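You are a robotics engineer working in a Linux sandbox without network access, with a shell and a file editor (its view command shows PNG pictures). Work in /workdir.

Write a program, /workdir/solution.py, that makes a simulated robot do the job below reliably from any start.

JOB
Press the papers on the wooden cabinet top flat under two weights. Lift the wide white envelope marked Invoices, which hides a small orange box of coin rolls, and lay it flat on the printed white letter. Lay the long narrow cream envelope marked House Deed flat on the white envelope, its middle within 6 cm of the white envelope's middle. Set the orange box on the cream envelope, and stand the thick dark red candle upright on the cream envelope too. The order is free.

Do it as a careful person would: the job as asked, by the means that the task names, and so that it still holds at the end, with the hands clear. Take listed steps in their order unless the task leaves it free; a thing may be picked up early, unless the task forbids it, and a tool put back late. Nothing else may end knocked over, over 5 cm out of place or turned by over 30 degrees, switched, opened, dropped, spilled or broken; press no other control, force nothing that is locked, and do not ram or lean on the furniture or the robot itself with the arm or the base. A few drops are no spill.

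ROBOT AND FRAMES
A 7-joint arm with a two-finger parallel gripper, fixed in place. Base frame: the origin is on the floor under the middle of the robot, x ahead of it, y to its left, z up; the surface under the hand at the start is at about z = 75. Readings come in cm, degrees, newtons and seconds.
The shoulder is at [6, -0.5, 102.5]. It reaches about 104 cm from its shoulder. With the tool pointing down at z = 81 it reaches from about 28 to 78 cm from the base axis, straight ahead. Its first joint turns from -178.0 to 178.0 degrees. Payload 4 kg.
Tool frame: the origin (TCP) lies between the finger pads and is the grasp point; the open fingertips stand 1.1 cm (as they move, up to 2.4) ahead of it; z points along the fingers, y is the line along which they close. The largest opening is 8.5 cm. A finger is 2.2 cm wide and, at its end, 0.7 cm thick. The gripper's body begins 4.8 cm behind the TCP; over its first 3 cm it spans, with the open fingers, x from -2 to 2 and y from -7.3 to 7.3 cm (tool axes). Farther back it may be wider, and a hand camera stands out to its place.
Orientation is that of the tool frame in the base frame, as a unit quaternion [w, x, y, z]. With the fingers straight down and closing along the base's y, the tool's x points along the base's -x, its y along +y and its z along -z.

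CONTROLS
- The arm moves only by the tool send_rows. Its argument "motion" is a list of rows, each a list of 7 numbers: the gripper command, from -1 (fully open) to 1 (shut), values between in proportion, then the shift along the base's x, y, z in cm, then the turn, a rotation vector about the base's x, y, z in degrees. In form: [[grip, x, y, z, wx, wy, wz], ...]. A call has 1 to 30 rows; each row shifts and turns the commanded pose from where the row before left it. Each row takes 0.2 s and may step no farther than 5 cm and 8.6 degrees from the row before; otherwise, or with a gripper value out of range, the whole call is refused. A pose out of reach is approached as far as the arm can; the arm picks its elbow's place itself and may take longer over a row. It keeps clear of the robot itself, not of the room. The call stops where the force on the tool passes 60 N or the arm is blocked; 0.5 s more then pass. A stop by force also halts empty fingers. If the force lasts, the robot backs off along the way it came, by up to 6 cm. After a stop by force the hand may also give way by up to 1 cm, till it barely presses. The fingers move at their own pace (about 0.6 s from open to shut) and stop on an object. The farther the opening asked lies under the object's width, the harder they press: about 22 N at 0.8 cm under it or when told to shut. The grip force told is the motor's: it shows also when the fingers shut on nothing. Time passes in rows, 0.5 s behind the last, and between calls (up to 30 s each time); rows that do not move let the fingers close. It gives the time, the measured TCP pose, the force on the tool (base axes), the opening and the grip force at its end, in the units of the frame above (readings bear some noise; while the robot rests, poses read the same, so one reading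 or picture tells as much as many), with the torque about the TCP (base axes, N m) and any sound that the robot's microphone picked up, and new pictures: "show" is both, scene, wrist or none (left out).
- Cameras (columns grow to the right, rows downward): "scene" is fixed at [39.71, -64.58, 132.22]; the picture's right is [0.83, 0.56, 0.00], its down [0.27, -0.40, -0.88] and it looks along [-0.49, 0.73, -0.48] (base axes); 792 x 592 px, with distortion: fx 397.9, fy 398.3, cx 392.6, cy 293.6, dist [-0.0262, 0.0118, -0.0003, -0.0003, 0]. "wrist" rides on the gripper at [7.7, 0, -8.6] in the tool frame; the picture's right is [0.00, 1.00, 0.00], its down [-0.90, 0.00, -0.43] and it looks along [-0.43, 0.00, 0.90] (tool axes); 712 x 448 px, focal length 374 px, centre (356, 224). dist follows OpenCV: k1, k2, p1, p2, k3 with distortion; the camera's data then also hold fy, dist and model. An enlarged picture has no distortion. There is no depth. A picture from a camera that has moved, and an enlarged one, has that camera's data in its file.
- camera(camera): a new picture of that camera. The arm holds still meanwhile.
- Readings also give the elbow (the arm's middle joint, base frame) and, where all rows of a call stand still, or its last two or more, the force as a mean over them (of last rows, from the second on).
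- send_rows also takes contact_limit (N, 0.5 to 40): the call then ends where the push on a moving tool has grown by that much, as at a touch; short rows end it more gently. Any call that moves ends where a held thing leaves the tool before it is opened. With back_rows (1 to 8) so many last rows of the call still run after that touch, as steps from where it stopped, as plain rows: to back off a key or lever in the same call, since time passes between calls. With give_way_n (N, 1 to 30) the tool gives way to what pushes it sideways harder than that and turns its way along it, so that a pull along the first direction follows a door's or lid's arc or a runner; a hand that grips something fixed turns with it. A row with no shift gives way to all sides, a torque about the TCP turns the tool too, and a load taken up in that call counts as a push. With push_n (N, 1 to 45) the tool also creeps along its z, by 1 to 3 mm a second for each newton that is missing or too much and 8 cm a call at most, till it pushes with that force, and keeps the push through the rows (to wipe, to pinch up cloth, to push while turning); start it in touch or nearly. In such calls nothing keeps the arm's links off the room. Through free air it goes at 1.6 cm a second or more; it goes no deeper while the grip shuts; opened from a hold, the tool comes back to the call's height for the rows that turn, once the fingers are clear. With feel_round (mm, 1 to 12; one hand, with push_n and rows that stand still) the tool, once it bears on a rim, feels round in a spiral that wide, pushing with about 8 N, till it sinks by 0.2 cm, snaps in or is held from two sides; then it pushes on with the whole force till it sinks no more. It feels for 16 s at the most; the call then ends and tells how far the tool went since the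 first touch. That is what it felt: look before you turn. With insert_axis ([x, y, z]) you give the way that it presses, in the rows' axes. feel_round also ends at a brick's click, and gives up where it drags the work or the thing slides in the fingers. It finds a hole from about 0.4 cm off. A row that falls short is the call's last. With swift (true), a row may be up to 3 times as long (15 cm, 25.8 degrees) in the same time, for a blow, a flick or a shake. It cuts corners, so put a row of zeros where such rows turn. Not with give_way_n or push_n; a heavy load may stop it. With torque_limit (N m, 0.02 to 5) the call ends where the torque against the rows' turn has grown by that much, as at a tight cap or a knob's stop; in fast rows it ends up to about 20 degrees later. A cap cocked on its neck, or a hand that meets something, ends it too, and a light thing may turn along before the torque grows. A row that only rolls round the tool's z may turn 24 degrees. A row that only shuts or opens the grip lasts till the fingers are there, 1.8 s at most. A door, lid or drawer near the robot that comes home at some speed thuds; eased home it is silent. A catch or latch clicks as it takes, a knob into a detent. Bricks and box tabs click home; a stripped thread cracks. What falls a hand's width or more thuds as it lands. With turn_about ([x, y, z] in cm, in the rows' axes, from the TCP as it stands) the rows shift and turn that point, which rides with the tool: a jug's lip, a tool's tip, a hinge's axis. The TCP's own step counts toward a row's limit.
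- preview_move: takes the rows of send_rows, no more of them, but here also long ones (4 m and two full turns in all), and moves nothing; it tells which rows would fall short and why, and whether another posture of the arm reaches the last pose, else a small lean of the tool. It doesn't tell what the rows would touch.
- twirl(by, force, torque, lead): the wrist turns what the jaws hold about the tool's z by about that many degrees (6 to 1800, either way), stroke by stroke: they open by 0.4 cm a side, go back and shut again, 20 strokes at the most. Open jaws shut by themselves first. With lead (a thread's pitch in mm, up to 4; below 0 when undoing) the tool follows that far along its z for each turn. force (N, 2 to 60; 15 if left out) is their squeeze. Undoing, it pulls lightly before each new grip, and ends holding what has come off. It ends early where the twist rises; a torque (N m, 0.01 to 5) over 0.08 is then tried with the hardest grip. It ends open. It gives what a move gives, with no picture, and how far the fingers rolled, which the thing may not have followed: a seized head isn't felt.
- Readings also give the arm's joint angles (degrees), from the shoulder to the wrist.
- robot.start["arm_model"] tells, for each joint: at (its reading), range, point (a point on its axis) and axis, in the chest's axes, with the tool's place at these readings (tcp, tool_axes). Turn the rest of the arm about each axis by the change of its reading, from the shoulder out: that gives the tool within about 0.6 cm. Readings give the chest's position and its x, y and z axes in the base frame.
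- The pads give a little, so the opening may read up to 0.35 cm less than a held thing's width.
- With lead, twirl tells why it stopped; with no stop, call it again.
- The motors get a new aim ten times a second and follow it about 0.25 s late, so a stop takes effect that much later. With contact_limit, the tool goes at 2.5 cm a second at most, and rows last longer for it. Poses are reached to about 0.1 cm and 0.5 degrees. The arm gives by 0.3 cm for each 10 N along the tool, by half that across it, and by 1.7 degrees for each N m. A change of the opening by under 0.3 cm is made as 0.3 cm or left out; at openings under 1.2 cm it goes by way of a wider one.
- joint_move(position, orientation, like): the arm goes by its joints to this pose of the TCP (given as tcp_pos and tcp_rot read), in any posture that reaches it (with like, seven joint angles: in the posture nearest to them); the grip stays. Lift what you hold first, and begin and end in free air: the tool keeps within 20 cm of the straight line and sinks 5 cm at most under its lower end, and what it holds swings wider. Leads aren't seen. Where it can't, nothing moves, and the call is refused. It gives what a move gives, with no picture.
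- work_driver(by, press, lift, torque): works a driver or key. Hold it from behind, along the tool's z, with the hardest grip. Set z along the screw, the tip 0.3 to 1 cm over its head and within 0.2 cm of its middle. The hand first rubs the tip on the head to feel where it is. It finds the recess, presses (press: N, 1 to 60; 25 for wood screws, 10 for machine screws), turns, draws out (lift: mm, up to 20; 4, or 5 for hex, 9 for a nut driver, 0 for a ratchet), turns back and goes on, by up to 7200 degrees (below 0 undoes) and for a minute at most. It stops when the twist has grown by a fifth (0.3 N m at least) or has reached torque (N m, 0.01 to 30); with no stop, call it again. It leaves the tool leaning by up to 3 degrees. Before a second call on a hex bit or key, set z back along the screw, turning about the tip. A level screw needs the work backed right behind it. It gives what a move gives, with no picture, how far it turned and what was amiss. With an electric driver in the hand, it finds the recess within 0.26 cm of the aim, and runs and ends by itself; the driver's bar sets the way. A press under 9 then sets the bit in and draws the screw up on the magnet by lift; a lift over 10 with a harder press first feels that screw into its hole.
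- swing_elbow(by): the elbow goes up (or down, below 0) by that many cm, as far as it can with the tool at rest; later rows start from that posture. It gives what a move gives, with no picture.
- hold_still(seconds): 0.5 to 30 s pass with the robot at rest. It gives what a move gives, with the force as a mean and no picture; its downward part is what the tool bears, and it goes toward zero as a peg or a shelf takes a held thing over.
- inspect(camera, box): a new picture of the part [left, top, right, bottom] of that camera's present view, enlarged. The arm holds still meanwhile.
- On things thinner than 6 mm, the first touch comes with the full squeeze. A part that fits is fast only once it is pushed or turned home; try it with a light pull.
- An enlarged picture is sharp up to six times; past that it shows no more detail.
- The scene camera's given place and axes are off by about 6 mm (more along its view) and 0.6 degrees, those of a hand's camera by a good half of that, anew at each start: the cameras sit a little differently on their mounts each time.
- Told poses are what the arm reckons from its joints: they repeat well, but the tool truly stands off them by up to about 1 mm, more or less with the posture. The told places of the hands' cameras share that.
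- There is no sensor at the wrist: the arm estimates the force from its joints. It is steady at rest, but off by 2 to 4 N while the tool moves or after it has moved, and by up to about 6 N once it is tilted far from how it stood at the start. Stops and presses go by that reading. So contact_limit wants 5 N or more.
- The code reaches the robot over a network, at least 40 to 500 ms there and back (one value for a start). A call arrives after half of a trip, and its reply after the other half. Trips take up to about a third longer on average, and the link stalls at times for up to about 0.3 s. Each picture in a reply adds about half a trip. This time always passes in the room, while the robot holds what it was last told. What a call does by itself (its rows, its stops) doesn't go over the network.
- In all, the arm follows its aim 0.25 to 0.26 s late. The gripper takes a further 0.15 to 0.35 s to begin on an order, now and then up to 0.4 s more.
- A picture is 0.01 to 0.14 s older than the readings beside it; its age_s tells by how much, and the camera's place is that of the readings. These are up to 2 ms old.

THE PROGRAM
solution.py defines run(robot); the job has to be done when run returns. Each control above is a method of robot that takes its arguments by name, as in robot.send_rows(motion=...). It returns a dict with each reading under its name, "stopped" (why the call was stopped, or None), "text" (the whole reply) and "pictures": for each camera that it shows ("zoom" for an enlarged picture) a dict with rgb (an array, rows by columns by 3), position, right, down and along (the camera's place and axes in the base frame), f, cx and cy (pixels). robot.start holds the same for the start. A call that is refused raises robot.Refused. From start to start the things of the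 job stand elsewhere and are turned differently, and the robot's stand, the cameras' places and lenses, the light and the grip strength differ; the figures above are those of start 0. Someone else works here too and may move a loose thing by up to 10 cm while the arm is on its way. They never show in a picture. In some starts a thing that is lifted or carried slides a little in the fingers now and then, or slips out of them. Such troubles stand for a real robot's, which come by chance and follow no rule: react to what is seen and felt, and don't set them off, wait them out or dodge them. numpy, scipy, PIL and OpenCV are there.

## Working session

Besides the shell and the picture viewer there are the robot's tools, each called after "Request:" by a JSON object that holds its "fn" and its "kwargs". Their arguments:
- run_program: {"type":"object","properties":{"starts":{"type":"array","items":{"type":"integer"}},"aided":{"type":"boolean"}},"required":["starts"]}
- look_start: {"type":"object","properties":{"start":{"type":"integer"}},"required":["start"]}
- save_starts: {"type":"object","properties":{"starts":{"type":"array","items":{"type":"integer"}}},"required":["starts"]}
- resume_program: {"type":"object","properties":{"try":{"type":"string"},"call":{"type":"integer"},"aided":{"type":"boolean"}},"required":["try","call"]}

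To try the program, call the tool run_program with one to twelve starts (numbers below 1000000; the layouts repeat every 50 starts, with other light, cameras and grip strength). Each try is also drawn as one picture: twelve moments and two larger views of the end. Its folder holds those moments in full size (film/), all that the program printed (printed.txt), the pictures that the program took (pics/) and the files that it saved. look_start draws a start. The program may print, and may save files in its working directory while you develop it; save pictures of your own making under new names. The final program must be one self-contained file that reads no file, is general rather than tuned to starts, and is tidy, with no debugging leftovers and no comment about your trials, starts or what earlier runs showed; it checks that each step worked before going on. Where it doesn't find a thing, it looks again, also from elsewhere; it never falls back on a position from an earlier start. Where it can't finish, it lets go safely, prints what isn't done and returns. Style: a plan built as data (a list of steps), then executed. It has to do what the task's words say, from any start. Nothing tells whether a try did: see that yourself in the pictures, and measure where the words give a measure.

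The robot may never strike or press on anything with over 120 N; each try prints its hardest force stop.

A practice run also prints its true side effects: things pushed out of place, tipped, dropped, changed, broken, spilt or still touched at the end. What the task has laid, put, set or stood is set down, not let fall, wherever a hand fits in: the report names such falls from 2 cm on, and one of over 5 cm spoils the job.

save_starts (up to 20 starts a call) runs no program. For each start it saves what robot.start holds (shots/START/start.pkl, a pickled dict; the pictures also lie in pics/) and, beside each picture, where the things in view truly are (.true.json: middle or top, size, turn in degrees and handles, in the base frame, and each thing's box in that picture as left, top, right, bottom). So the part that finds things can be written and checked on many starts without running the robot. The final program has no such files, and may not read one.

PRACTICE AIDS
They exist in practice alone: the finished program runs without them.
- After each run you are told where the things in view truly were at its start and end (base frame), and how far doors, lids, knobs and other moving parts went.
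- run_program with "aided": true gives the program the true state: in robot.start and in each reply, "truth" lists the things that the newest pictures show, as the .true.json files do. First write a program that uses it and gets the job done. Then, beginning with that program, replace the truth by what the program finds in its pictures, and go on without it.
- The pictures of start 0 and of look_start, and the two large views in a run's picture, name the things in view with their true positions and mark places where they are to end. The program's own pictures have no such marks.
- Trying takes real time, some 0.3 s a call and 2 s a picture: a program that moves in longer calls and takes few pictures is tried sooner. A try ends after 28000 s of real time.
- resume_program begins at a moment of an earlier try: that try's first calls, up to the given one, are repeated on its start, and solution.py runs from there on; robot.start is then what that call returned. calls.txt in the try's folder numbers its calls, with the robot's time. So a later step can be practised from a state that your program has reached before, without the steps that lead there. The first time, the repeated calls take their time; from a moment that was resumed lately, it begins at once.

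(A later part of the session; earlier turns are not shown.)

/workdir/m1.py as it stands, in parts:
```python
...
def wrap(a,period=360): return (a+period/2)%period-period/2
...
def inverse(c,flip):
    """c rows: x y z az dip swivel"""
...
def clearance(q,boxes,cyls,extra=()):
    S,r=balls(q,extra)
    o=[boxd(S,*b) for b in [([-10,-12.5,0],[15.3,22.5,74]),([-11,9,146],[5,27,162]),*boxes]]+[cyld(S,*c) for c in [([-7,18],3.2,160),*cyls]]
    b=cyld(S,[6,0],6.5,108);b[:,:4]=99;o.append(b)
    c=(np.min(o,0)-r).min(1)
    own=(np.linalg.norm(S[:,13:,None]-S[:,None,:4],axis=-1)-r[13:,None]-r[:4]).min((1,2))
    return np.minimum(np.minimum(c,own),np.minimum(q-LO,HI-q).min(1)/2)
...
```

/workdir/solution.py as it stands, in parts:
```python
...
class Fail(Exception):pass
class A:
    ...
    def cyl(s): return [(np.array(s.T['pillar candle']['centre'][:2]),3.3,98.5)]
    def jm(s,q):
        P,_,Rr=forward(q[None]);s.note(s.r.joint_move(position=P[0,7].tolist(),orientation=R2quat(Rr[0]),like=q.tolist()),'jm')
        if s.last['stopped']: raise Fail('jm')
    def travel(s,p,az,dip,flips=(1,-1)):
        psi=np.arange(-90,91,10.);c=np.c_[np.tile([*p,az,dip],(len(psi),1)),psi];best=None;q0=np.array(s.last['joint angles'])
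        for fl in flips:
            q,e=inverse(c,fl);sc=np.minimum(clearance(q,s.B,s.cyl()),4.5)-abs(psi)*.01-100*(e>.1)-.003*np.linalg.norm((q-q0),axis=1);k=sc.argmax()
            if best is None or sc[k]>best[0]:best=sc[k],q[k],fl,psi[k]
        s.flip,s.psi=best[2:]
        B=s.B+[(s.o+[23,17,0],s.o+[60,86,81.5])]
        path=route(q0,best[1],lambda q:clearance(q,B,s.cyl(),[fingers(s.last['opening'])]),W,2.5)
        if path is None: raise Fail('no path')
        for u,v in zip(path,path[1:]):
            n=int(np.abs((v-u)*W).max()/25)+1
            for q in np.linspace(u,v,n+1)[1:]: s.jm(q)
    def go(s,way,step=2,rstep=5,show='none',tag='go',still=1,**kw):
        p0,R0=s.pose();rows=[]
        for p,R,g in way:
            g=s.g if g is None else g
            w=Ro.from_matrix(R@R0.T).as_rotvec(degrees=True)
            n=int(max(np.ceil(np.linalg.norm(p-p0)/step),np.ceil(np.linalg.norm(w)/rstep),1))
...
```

```bash
cd /workdir; python3 - <<'E'
s=open('solution.py').read()
s=s.replace("""q,e=inverse(c,fl);sc=np.minimum(clearance(q,s.B,s.cyl()),4.5)-abs(psi)*.01-100*(e>.1)-.003*np.linalg.norm((q-q0),axis=1);k=sc.argmax()""",
"""q,e=inverse(c,fl);b=abs(q[:,2])>90;q[b]=wrap(q[b]*[1,-1,1,1,1,1,1]+[180,0,180,0,0,0,0]);sc=np.minimum(clearance(q,s.B,s.cyl()),4.5)-abs(psi)*.01-abs(q[:,2])*.02-100*(e>.1)-.003*np.linalg.norm((q-q0),axis=1);k=sc.argmax()""")
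s=s.replace("flips=(1,-1)):","flips=(1,)):")
s=s.replace("""            for q in np.linspace(u,v,n+1)[1:]: s.jm(q)
""","""            for q in np.linspace(u,v,n+1)[1:]:
                try: s.jm(q)
                except s.r.Refused as e:
                    print('refused',s.last['joint angles'],q)
                    for qq in np.linspace(np.array(s.last['joint angles']),q,4)[1:]: s.jm(qq)
""")
s=s.replace("if path is None: raise Fail('no path')","if path is None: raise Fail('no path'+str((q0,best[1])))")
open('solution.py','w').write(s)
E
```

```text
(no output)
```

Request:
{"fn": "run_program", "kwargs": {"starts": [1,2,3,4,5,7,8,9,10,11,12,13], "aided": true}}

```text
start 1: the program ran to its end; ended at 216 s after 95 calls; force stops 0; side effects: none; picture: runs/010_start1/film.png
truly, at the start (base frame, cm): invoice envelope middle [31.5, 18.0, 80.3], turned 0.0 degrees; letter middle [33.5, -5.0, 75.0], its own corners [[27.7, -16.5, 75.0], [41.6, -15.0, 75.0], [39.3, 6.5, 75.0], [25.4, 5.0, 75.0]], 100% lying open; deed envelope middle [37.5, 63.0, 80.9], turned 90.0 degrees; coin roll box middle [31.5, 18.0, 77.5], turned 90.0 degrees; pillar candle middle [30.0, 44.2, 86.2], turned 11.0 degrees; chair backrest middle [-30.8, 51.5, 91.7], turned to -0.0 degrees (shut 0.0, open 25.0)
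truly, at the end (base frame, cm): invoice envelope middle [33.0, -5.1, 75.4], turned -1.0 degrees; letter middle [33.5, -5.1, 75.0], its own corners [[27.4, -16.4, 75.0], [41.3, -15.2, 75.0], [39.6, 6.3, 75.0], [25.6, 5.1, 75.0]], 100% lying open; deed envelope middle [33.7, -3.6, 76.0], turned 135.0 degrees; coin roll box middle [37.3, -7.1, 78.8], turned 44.0 degrees; pillar candle middle [30.2, 0.3, 87.6], turned 10.0 degrees; framed lake photo middle [54.5, -7.2, 88.3], turned -97.0 degrees; pale blue award panel middle [53.1, -22.4, 87.7], turned -100.0 degrees; small framed photo middle [52.0, 26.7, 86.2], turned -85.0 degrees
truly, parts that move: chair backrest turns from 0 (shut) to 25 (open) degrees: -0 at the start, -0 to -0 on the way, -0 at the end; hutch fourth door turns from 0 (shut) to 95 (open) degrees: 0 at the start, 0 to 0 on the way, 0 at the end; hutch third door turns from 0 (shut) to 95 (open) degrees: 0 at the start, 0 to 0 on the way, 0 at the end; hutch second door turns from 0 (shut) to 95 (open) degrees: 0 at the start, 0 to 0 on the way, 0 at the end
set 180.7 stopped in row 5: the force on the tool changed by as much as was asked; the commanded pose now lies on the row's line, as far along as the tool got {}
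set 212.5 stopped in row 6: the force on the tool changed by as much as was asked; the commanded pose now lies on the row's line, as far along as the tool got {}
DONE

start 2: the program ran to its end; ended at 208 s after 89 calls; force stops 0; side effects: none; picture: runs/010_start2/film.png
truly, at the start (base frame, cm): invoice envelope middle [31.5, 23.0, 80.3], turned 0.0 degrees; letter middle [33.5, 0.0, 75.0], its own corners [[27.7, -11.5, 75.0], [41.6, -10.0, 75.0], [39.3, 11.5, 75.0], [25.4, 10.0, 75.0]], 100% lying open; deed envelope middle [37.5, 68.0, 80.9], turned 90.0 degrees; pillar candle middle [28.4, 44.2, 86.2], turned -132.0 degrees; black award plaque middle [48.5, 43.9, 86.2], turned -92.0 degrees; small framed photo middle [52.0, 31.7, 86.2], turned -85.0 degrees; book middle [47.2, 39.8, 78.7], turned -93.0 degrees
truly, at the end (base frame, cm): invoice envelope middle [33.0, -0.5, 75.4], turned -4.0 degrees; letter middle [33.5, -0.2, 75.0], its own corners [[27.6, -11.6, 75.0], [41.6, -10.3, 75.0], [39.4, 11.2, 75.0], [25.5, 9.9, 75.0]], 100% lying open; deed envelope middle [35.9, 2.2, 76.0], turned 123.0 degrees; coin roll box middle [38.7, -1.8, 78.8], turned 33.0 degrees; pillar candle middle [32.8, 6.9, 87.6], turned -131.0 degrees; framed lake photo middle [54.5, -2.2, 88.3], turned -97.0 degrees; pale blue award panel middle [53.1, -17.4, 87.7], turned -100.0 degrees; small framed photo middle [52.0, 31.7, 86.2], turned -85.0 degrees; book middle [47.2, 39.8, 78.7], turned -93.0 degrees
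truly, parts that move: hutch third door turns from 0 (shut) to 95 (open) degrees: 0 at the start, 0 to 0 on the way, 0 at the end; lateral file upper drawer slides from 0 (shut) to 360 (open) mm: 0 at the start, 0 to 0 on the way, 0 at the end; hutch second door turns from 0 (shut) to 95 (open) degrees: 0 at the start, 0 to 0 on the way, 0 at the end
SLID lift2 98.5 deed envelope [-0.1 -0.   0.7] [38.6, 68.2, 98.4] 5 0.6 22.5
SLID jm 108.2 deed envelope [-0.5 -0.   0.9] [48.4, 45.4, 107.6] 15 0.6 23.1
SLID jm 114.9 deed envelope [-0.5 -0.   0.7] [48.2, 31.5, 107.0] 22 0.6 22.8
SLID tilt 130.8 deed envelope [ 0.1  0.9 -0.1] [35.7, 1.9, 78.1] 18 0.76 24.0
set 173.1 stopped in row 6: the force on the tool changed by as much as was asked; the commanded pose now lies on the row's line, as far along as the tool got {}
set 203.4 stopped in row 6: the force on the tool changed by as much as was asked; the commanded pose now lies on the row's line, as far along as the tool got {}
DONE

start 3: the program ran to its end; ended at 195 s after 90 calls; force stops 0; side effects: none; picture: runs/010_start3/film.png
truly, at the start (base frame, cm): invoice envelope middle [31.5, 28.0, 80.3], turned 0.0 degrees; letter middle [33.5, 5.0, 75.0], its own corners [[27.7, -6.5, 75.0], [41.6, -5.0, 75.0], [39.3, 16.5, 75.0], [25.4, 15.0, 75.0]], 100% lying open; deed envelope middle [37.5, 73.0, 80.9], turned 90.0 degrees; coin roll box middle [31.5, 28.0, 77.5], turned 90.0 degrees; pillar candle middle [32.7, 50.6, 86.2], turned 180.0 degrees; small framed photo middle [52.0, 36.7, 86.2], turned -85.0 degrees; black award plaque middle [48.5, 48.9, 86.2], turned -92.0 degrees
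truly, at the end (base frame, cm): invoice envelope middle [33.1, 5.5, 75.4], turned -1.0 degrees; letter middle [33.4, 5.3, 75.0], its own corners [[27.4, -6.1, 75.0], [41.3, -4.8, 75.0], [39.4, 16.7, 75.0], [25.4, 15.4, 75.0]], 100% lying open; deed envelope middle [33.9, 7.0, 76.0], turned 137.0 degrees; coin roll box middle [37.6, 3.7, 78.8], turned 47.0 degrees; pillar candle middle [29.9, 11.0, 87.6], turned 180.0 degrees; framed lake photo middle [54.5, 2.8, 88.3], turned -97.0 degrees; pale blue award panel middle [53.1, -12.4, 87.7], turned -100.0 degrees
truly, parts that move: hutch third door turns from 0 (shut) to 95 (open) degrees: 0 at the start, 0 to 0 on the way, 0 at the end; lateral file upper drawer slides from 0 (shut) to 360 (open) mm: 0 at the start, 0 to 0 on the way, 0 at the end; hutch second door turns from 0 (shut) to 95 (open) degrees: 0 at the start, 0 to 0 on the way, 0 at the end
set 159.7 stopped in row 6: the force on the tool changed by as much as was asked; the commanded pose now lies on the row's line, as far along as the tool got {}
set 191.2 stopped in row 6: the force on the tool changed by as much as was asked; the commanded pose now lies on the row's line, as far along as the tool got {}
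DONE

start 4: the program ran to its end; ended at 213 s after 84 calls; force stops 0; side effects: none; picture: runs/010_start4/film.png
truly, at the start (base frame, cm): invoice envelope middle [46.5, 18.0, 80.3], turned 0.0 degrees; letter middle [48.5, -5.0, 75.0], its own corners [[42.7, -16.5, 75.0], [56.6, -15.0, 75.0], [54.3, 6.5, 75.0], [40.4, 5.0, 75.0]], 100% lying open; deed envelope middle [52.5, 63.0, 80.9], turned 90.0 degrees; pillar candle middle [46.0, 40.7, 86.2], turned -139.0 degrees; framed lake photo middle [69.5, -7.2, 88.3], turned -97.0 degrees; pale blue award panel middle [68.1, -22.4, 87.7], turned -100.0 degrees; small framed photo middle [67.0, 26.7, 86.2], turned -85.0 degrees
truly, at the end (base frame, cm): invoice envelope middle [48.0, -4.5, 75.4], turned -2.0 degrees; letter middle [48.5, -4.9, 75.0], its own corners [[42.5, -16.3, 75.0], [56.5, -15.0, 75.0], [54.4, 6.6, 75.0], [40.5, 5.2, 75.0]], 100% lying open; deed envelope middle [49.0, -3.1, 76.0], turned 136.0 degrees; coin roll box middle [52.7, -6.4, 78.8], turned 47.0 degrees; pillar candle middle [44.7, 0.7, 87.5], turned -139.0 degrees; framed lake photo middle [69.5, -7.2, 88.3], turned -97.0 degrees; pale blue award panel middle [68.1, -22.4, 87.7], turned -100.0 degrees; small framed photo middle [67.0, 26.7, 86.2], turned -85.0 degrees
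truly, parts that move: lateral file upper drawer slides from 0 (shut) to 360 (open) mm: 0 at the start, 0 to 0 on the way, 0 at the end; hutch fourth door turns from 0 (shut) to 95 (open) degrees: 0 at the start, 0 to 0 on the way, 0 at the end
SLID carry 172.3 coin roll box [-0.  -0.   0.4] [49.5, 5.8, 80.0] 1 6.88 23.1
set 176.7 stopped in row 5: the force on the tool changed by as much as was asked; the commanded pose now lies on the row's line, as far along as the tool got {}
SLID carry 206.7 pillar candle [-0.1  0.   1.1] [44.8, 0.8, 88.2] 1 6.48 22.6
set 208.4 stopped in row 3: the force on the tool changed by as much as was asked; the commanded pose now lies on the row's line, as far along as the tool got {}
DONE

start 5: the program ran to its end; ended at 205 s after 100 calls; force stops 0; side effects: none; picture: runs/010_start5/film.png
truly, at the start (base frame, cm): invoice envelope middle [31.5, 28.0, 80.3], turned 0.0 degrees; letter middle [33.5, 5.0, 75.0], its own corners [[27.7, -6.5, 75.0], [41.6, -5.0, 75.0], [39.3, 16.5, 75.0], [25.4, 15.0, 75.0]], 100% lying open; deed envelope middle [37.5, 73.0, 80.9], turned 90.0 degrees; pillar candle middle [32.2, 53.6, 86.2], turned -83.0 degrees; hutch third door middle [42.8, 40.6, 151.0], turned to 0.0 degrees (shut 0.0, open 95.0)
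truly, at the end (base frame, cm): invoice envelope middle [33.0, 5.5, 75.4], turned -1.0 degrees; letter middle [33.4, 5.2, 75.0], its own corners [[27.4, -6.1, 75.0], [41.3, -4.9, 75.0], [39.4, 16.6, 75.0], [25.4, 15.4, 75.0]], 100% lying open; deed envelope middle [33.7, 6.9, 76.0], turned 136.0 degrees; coin roll box middle [37.2, 3.3, 78.8], turned 46.0 degrees; pillar candle middle [29.6, 10.7, 87.6], turned -83.0 degrees; framed lake photo middle [54.5, 2.8, 88.3], turned -97.0 degrees; pale blue award panel middle [53.1, -12.4, 87.7], turned -100.0 degrees; small framed photo middle [52.0, 36.7, 86.2], turned -85.0 degrees
truly, parts that move: hutch third door turns from 0 (shut) to 95 (open) degrees: 0 at the start, 0 to 0 on the way, 0 at the end; hutch fourth door turns from 0 (shut) to 95 (open) degrees: 0 at the start, 0 to 0 on the way, 0 at the end; lateral file upper drawer slides from 0 (shut) to 360 (open) mm: 0 at the start, 0 to 0 on the way, 0 at the end; hutch second door turns from 0 (shut) to 95 (open) degrees: 0 at the start, 0 to 0 on the way, 0 at the end
set 170.2 stopped in row 5: the force on the tool changed by as much as was asked; the commanded pose now lies on the row's line, as far along as the tool got {}
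set 201.1 stopped in row 6: the force on the tool changed by as much as was asked; the commanded pose now lies on the row's line, as far along as the tool got {}
DONE

start 7: the program ran to its end; ended at 195 s after 94 calls; force stops 0; side effects: none; picture: runs/010_start7/film.png
truly, at the start (base frame, cm): invoice envelope middle [36.5, 23.0, 80.3], turned 0.0 degrees; letter middle [38.5, 0.0, 75.0], its own corners [[32.7, -11.5, 75.0], [46.6, -10.0, 75.0], [44.3, 11.5, 75.0], [30.4, 10.0, 75.0]], 100% lying open; deed envelope middle [42.5, 68.0, 80.9], turned 90.0 degrees; coin roll box middle [36.5, 23.0, 77.5], turned 90.0 degrees; pillar candle middle [32.7, 39.6, 86.2], turned -74.0 degrees; framed lake photo middle [59.5, -2.2, 88.3], turned -97.0 degrees; small framed photo middle [57.0, 31.7, 86.2], turned -85.0 degrees; hutch fourth door middle [47.8, -3.8, 151.0], turned to 0.0 degrees (shut 0.0, open 95.0); black award plaque middle [53.5, 43.9, 86.2], turned -92.0 degrees
truly, at the end (base frame, cm): invoice envelope middle [38.1, -0.1, 75.4], turned -1.0 degrees; letter middle [38.5, 0.1, 75.0], its own corners [[32.4, -11.3, 75.0], [46.3, -10.1, 75.0], [44.6, 11.4, 75.0], [30.6, 10.3, 75.0]], 100% lying open; deed envelope middle [38.7, 1.2, 76.0], turned 135.0 degrees; coin roll box middle [42.2, -2.4, 78.8], turned 44.0 degrees; pillar candle middle [34.8, 5.2, 87.6], turned -74.0 degrees; framed lake photo middle [59.5, -2.2, 88.3], turned -97.0 degrees; pale blue award panel middle [58.1, -17.4, 87.7], turned -100.0 degrees; small framed photo middle [57.0, 31.7, 86.2], turned -85.0 degrees
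truly, parts that move: hutch fourth door turns from 0 (shut) to 95 (open) degrees: 0 at the start, 0 to 0 on the way, 0 at the end; hutch third door turns from 0 (shut) to 95 (open) degrees: 0 at the start, 0 to 0 on the way, 0 at the end; hutch second door turns from 0 (shut) to 95 (open) degrees: 0 at the start, 0 to 0 on the way, 0 at the end; lateral file upper drawer slides from 0 (shut) to 360 (open) mm: 0 at the start, 0 to 0 on the way, 0 at the end
set 163.6 stopped in row 6: the force on the tool changed by as much as was asked; the commanded pose now lies on the row's line, as far along as the tool got {}
set 191.5 stopped in row 6: the force on the tool changed by as much as was asked; the commanded pose now lies on the row's line, as far along as the tool got {}
DONE

start 8: the program ran to its end; ended at 139 s after 68 calls; force stops 1, the hardest at 62 N; side effects: coin rolls is still touched; picture: runs/010_start8/film.png
truly, at the start (base frame, cm): invoice envelope middle [31.5, 28.0, 80.3], turned 0.0 degrees; letter middle [33.5, 5.0, 75.0], its own corners [[27.7, -6.5, 75.0], [41.6, -5.0, 75.0], [39.3, 16.5, 75.0], [25.4, 15.0, 75.0]], 100% lying open; deed envelope middle [37.5, 73.0, 80.9], turned 90.0 degrees; coin roll box middle [31.5, 28.0, 77.5], turned 90.0 degrees; pillar candle middle [28.2, 52.8, 86.2], turned 176.0 degrees; chair backrest middle [-30.8, 61.5, 91.7], turned to -0.0 degrees (shut 0.0, open 25.0)
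truly, at the end (base frame, cm): invoice envelope middle [32.9, 5.0, 75.4], turned -1.0 degrees; letter middle [33.5, 5.1, 75.0], its own corners [[27.5, -6.3, 75.0], [41.5, -5.0, 75.0], [39.4, 16.5, 75.0], [25.5, 15.2, 75.0]], 100% lying open; deed envelope middle [34.0, 7.2, 76.0], turned 131.0 degrees; coin roll box middle [36.9, 24.9, 77.5], turned 88.0 degrees; pillar candle middle [28.2, 52.8, 86.2], turned 176.0 degrees; small framed photo middle [52.0, 36.7, 86.2], turned -85.0 degrees; book middle [47.2, 44.8, 78.7], turned -93.0 degrees; book middle [46.9, 45.2, 76.2], turned -93.0 degrees; black award plaque middle [48.5, 48.9, 86.2], turned -92.0 degrees; lateral file upper drawer middle [42.4, 23.4, 50.9], slid to 0.0 (shut 0.0, open 36.0); framed lake photo middle [54.5, 2.8, 88.3], turned -97.0 degrees; framed city print middle [70.5, 45.0, 93.0], turned -90.0 degrees
truly, parts that move: chair backrest turns from 0 (shut) to 25 (open) degrees: -0 at the start, -0 to -0 on the way, -0 at the end; hutch third door turns from 0 (shut) to 95 (open) degrees: 0 at the start, 0 to 0 on the way, 0 at the end; lateral file upper drawer slides from 0 (shut) to 360 (open) mm: 0 at the start, 0 to 0 on the way, 0 at the end; hutch second door turns from 0 (shut) to 95 (open) degrees: 0 at the start, 0 to 0 on the way, 0 at the end
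SLID jm 88.7 deed envelope [-0.2 -0.   0.7] [38.1, 66.5, 106.1] 8 0.61 35.7
go 136.9 stopped in row 6: the force on the tool passed its limit at 62 N (the readings are from after the stop); the commanded pose is now the measured one {}
FAIL stopped

start 9: the program ran to its end; ended at 203 s after 95 calls; force stops 0; side effects: none; picture: runs/010_start9/film.png
truly, at the start (base frame, cm): invoice envelope middle [31.5, 28.0, 80.3], turned 0.0 degrees; letter middle [33.5, 5.0, 75.0], its own corners [[27.7, -6.5, 75.0], [41.6, -5.0, 75.0], [39.3, 16.5, 75.0], [25.4, 15.0, 75.0]], 100% lying open; deed envelope middle [37.5, 73.0, 80.9], turned 90.0 degrees; pillar candle middle [31.0, 51.8, 86.2], turned -107.0 degrees; small framed photo middle [52.0, 36.7, 86.2], turned -85.0 degrees; framed lake photo middle [54.5, 2.8, 88.3], turned -97.0 degrees; black award plaque middle [48.5, 48.9, 86.2], turned -92.0 degrees; hutch third door middle [42.8, 40.6, 151.0], turned to 0.0 degrees (shut 0.0, open 95.0); book middle [47.2, 44.8, 78.7], turned -93.0 degrees; hutch fourth door middle [42.8, 1.2, 151.0], turned to 0.0 degrees (shut 0.0, open 95.0)
truly, at the end (base frame, cm): invoice envelope middle [32.9, 5.6, 75.4], turned -2.0 degrees; letter middle [33.4, 5.2, 75.0], its own corners [[27.4, -6.1, 75.0], [41.3, -4.9, 75.0], [39.4, 16.6, 75.0], [25.5, 15.4, 75.0]], 100% lying open; deed envelope middle [33.8, 7.1, 76.0], turned 135.0 degrees; coin roll box middle [37.4, 3.7, 78.8], turned 45.0 degrees; pillar candle middle [29.9, 11.0, 87.6], turned -107.0 degrees; framed lake photo middle [54.5, 2.8, 88.3], turned -97.0 degrees; pale blue award panel middle [53.1, -12.4, 87.7], turned -100.0 degrees; small framed photo middle [52.0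, 36.7, 86.2], turned -85.0 degrees
truly, parts that move: hutch third door turns from 0 (shut) to 95 (open) degrees: 0 at the start, 0 to 0 on the way, 0 at the end; hutch fourth door turns from 0 (shut) to 95 (open) degrees: 0 at the start, 0 to 0 on the way, 0 at the end; lateral file upper drawer slides from 0 (shut) to 360 (open) mm: 0 at the start, 0 to 0 on the way, 0 at the end; hutch second door turns from 0 (shut) to 95 (open) degrees: 0 at the start, 0 to 0 on the way, 0 at the end
set 166.6 stopped in row 6: the force on the tool changed by as much as was asked; the commanded pose now lies on the row's line, as far along as the tool got {}
set 199.1 stopped in row 6: the force on the tool changed by as much as was asked; the commanded pose now lies on the row's line, as far along as the tool got {}
DONE

start 10: the program ran to its end; ended at 189 s after 85 calls; force stops 0; side effects: none; picture: runs/010_start10/film.png
truly, at the start (base frame, cm): invoice envelope middle [31.5, 18.0, 80.3], turned 0.0 degrees; letter middle [33.5, -5.0, 75.0], its own corners [[27.7, -16.5, 75.0], [41.6, -15.0, 75.0], [39.3, 6.5, 75.0], [25.4, 5.0, 75.0]], 100% lying open; deed envelope middle [37.5, 63.0, 80.9], turned 90.0 degrees; pillar candle middle [32.9, 39.6, 86.2], turned -80.0 degrees; framed lake photo middle [54.5, -7.2, 88.3], turned -97.0 degrees; small framed photo middle [52.0, 26.7, 86.2], turned -85.0 degrees; hutch fourth door middle [42.8, -8.8, 151.0], turned to 0.0 degrees (shut 0.0, open 95.0); hutch third door middle [42.8, 30.6, 151.0], turned to 0.0 degrees (shut 0.0, open 95.0); black award plaque middle [48.5, 38.9, 86.2], turned -92.0 degrees
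truly, at the end (base frame, cm): invoice envelope middle [33.1, -4.9, 75.4], turned -3.0 degrees; letter middle [33.5, -4.9, 75.0], its own corners [[27.5, -16.3, 75.0], [41.5, -15.0, 75.0], [39.4, 6.5, 75.0], [25.5, 5.2, 75.0]], 100% lying open; deed envelope middle [33.7, -3.5, 76.1], turned 134.0 degrees; coin roll box middle [37.0, -7.1, 78.9], turned 43.0 degrees; pillar candle middle [29.6, 0.4, 87.6], turned -80.0 degrees; framed lake photo middle [54.5, -7.2, 88.3], turned -97.0 degrees; pale blue award panel middle [53.1, -22.4, 87.7], turned -100.0 degrees; small framed photo middle [52.0, 26.7, 86.2], turned -85.0 degrees
truly, parts that move: hutch fourth door turns from 0 (shut) to 95 (open) degrees: 0 at the start, 0 to 0 on the way, 0 at the end; hutch third door turns from 0 (shut) to 95 (open) degrees: 0 at the start, 0 to 0 on the way, 0 at the end; hutch second door turns from 0 (shut) to 95 (open) degrees: 0 at the start, 0 to 0 on the way, 0 at the end
set 157.5 stopped in row 5: the force on the tool changed by as much as was asked; the commanded pose now lies on the row's line, as far along as the tool got {}
set 185.3 stopped in row 6: the force on the tool changed by as much as was asked; the commanded pose now lies on the row's line, as far along as the tool got {}
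DONE

start 11: the program ran to its end; ended at 194 s after 92 calls; force stops 0; side effects: none; picture: runs/010_start11/film.png
truly, at the start (base frame, cm): invoice envelope middle [36.5, 23.0, 80.3], turned 0.0 degrees; letter middle [38.5, 0.0, 75.0], its own corners [[32.7, -11.5, 75.0], [46.6, -10.0, 75.0], [44.3, 11.5, 75.0], [30.4, 10.0, 75.0]], 100% lying open; deed envelope middle [42.5, 68.0, 80.9], turned 90.0 degrees; pillar candle middle [33.0, 40.9, 86.2], turned -151.0 degrees; small framed photo middle [57.0, 31.7, 86.2], turned -85.0 degrees; black award plaque middle [53.5, 43.9, 86.2], turned -92.0 degrees; book middle [52.2, 39.8, 78.7], turned -93.0 degrees
truly, at the end (base frame, cm): invoice envelope middle [38.1, -0.1, 75.4], turned -1.0 degrees; letter middle [38.5, 0.1, 75.0], its own corners [[32.5, -11.3, 75.0], [46.4, -10.0, 75.0], [44.5, 11.5, 75.0], [30.5, 10.2, 75.0]], 100% lying open; deed envelope middle [38.6, 1.3, 76.1], turned 135.0 degrees; coin roll box middle [41.9, -2.1, 78.9], turned 45.0 degrees; pillar candle middle [34.1, 5.5, 87.6], turned -151.0 degrees; framed lake photo middle [59.5, -2.2, 88.3], turned -97.0 degrees; pale blue award panel middle [58.1, -17.4, 87.7], turned -100.0 degrees; small framed photo middle [57.0, 31.7, 86.2], turned -85.0 degrees
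truly, parts that move: chair backrest turns from 0 (shut) to 25 (open) degrees: -0 at the start, -0 to -0 on the way, -0 at the end; hutch third door turns from 0 (shut) to 95 (open) degrees: 0 at the start, 0 to 0 on the way, 0 at the end; hutch second door turns from 0 (shut) to 95 (open) degrees: 0 at the start, 0 to 0 on the way, 0 at the end
set 162.9 stopped in row 5: the force on the tool changed by as much as was asked; the commanded pose now lies on the row's line, as far along as the tool got {}
set 190.4 stopped in row 6: the force on the tool changed by as much as was asked; the commanded pose now lies on the row's line, as far along as the tool got {}
DONE

start 12: the program ran to its end; ended at 210 s after 86 calls; force stops 0; side effects: none; picture: runs/010_start12/film.png
truly, at the start (base frame, cm): invoice envelope middle [36.5, 23.0, 80.3], turned 0.0 degrees; letter middle [38.5, 0.0, 75.0], its own corners [[32.7, -11.5, 75.0], [46.6, -10.0, 75.0], [44.3, 11.5, 75.0], [30.4, 10.0, 75.0]], 100% lying open; deed envelope middle [42.5, 68.0, 80.9], turned 90.0 degrees; pillar candle middle [33.5, 42.0, 86.2], turned -63.0 degrees; small framed photo middle [57.0, 31.7, 86.2], turned -85.0 degrees; black award plaque middle [53.5, 43.9, 86.2], turned -92.0 degrees; hutch third door middle [47.8, 35.6, 151.0], turned to 0.0 degrees (shut 0.0, open 95.0); book middle [52.2, 39.8, 78.7], turned -93.0 degrees; book middle [51.9, 40.2, 76.2], turned -93.0 degrees; framed lake photo middle [59.5, -2.2, 88.3], turned -97.0 degrees
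truly, at the end (base frame, cm): invoice envelope middle [38.0, -0.2, 75.4], turned -1.0 degrees; letter middle [38.5, 0.1, 75.0], its own corners [[32.5, -11.3, 75.0], [46.4, -10.0, 75.0], [44.5, 11.5, 75.0], [30.5, 10.2, 75.0]], 100% lying open; deed envelope middle [38.4, 1.5, 76.0], turned 134.0 degrees; coin roll box middle [41.9, -2.0, 78.8], turned 44.0 degrees; pillar candle middle [34.5, 5.4, 87.6], turned -62.0 degrees; framed lake photo middle [59.5, -2.2, 88.3], turned -97.0 degrees; pale blue award panel middle [58.1, -17.4, 87.7], turned -100.0 degrees; small framed photo middle [57.0, 31.7, 86.2], turned -85.0 degrees
truly, parts that move: hutch third door turns from 0 (shut) to 95 (open) degrees: 0 at the start, 0 to 0 on the way, 0 at the end; hutch second door turns from 0 (shut) to 95 (open) degrees: 0 at the start, 0 to 0 on the way, 0 at the end; lateral file upper drawer slides from 0 (shut) to 360 (open) mm: 0 at the start, 0 to 0 on the way, 0 at the end
set 168.9 stopped in row 5: the force on the tool changed by as much as was asked; the commanded pose now lies on the row's line, as far along as the tool got {}
set 204.8 stopped in row 6: the force on the tool changed by as much as was asked; the commanded pose now lies on the row's line, as far along as the tool got {}
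DONE

start 13: the program ran to its end; ended at 217 s after 90 calls; force stops 0; side effects: none; picture: runs/010_start13/film.png
truly, at the start (base frame, cm): invoice envelope middle [31.5, 23.0, 80.3], turned 0.0 degrees; letter middle [33.5, 0.0, 75.0], its own corners [[27.7, -11.5, 75.0], [41.6, -10.0, 75.0], [39.3, 11.5, 75.0], [25.4, 10.0, 75.0]], 100% lying open; deed envelope middle [37.5, 68.0, 80.9], turned 90.0 degrees; coin roll box middle [31.5, 23.0, 77.5], turned 90.0 degrees; pillar candle middle [28.9, 47.0, 86.2], turned 41.0 degrees; small framed photo middle [52.0, 31.7, 86.2], turned -85.0 degrees; hutch third door middle [42.8, 35.6, 151.0], turned to 0.0 degrees (shut 0.0, open 95.0); black award plaque middle [48.5, 43.9, 86.2], turned -92.0 degrees; framed lake photo middle [54.5, -2.2, 88.3], turned -97.0 degrees; hutch fourth door middle [42.8, -3.8, 151.0], turned to 0.0 degrees (shut 0.0, open 95.0)
truly, at the end (base frame, cm): invoice envelope middle [33.3, -0.1, 75.4], turned -1.0 degrees; letter middle [33.4, 0.2, 75.0], its own corners [[27.4, -11.2, 75.0], [41.4, -9.9, 75.0], [39.4, 11.6, 75.0], [25.5, 10.3, 75.0]], 100% lying open; deed envelope middle [34.1, 1.3, 76.0], turned 134.0 degrees; coin roll box middle [37.7, -2.3, 78.8], turned 45.0 degrees; pillar candle middle [30.3, 5.2, 87.6], turned 41.0 degrees; framed lake photo middle [54.5, -2.2, 88.3], turned -97.0 degrees; pale blue award panel middle [53.1, -17.4, 87.7], turned -100.0 degrees; small framed photo middle [52.0, 31.7, 86.2], turned -85.0 degrees
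truly, parts that move: hutch third door turns from 0 (shut) to 95 (open) degrees: 0 at the start, 0 to 0 on the way, 0 at the end; hutch fourth door turns from 0 (shut) to 95 (open) degrees: 0 at the start, 0 to 0 on the way, 0 at the end; lateral file upper drawer slides from 0 (shut) to 360 (open) mm: 0 at the start, 0 to 0 on the way, 0 at the end; hutch second door turns from 0 (shut) to 95 (open) degrees: 0 at the start, 0 to 0 on the way, 0 at the end
set 179.4 stopped in row 5: the force on the tool changed by as much as was asked; the commanded pose now lies on the row's line, as far along as the tool got {}
set 212.1 stopped in row 5: the force on the tool changed by as much as was asked; the commanded pose now lies on the row's line, as far along as the tool got {}
DONE
```

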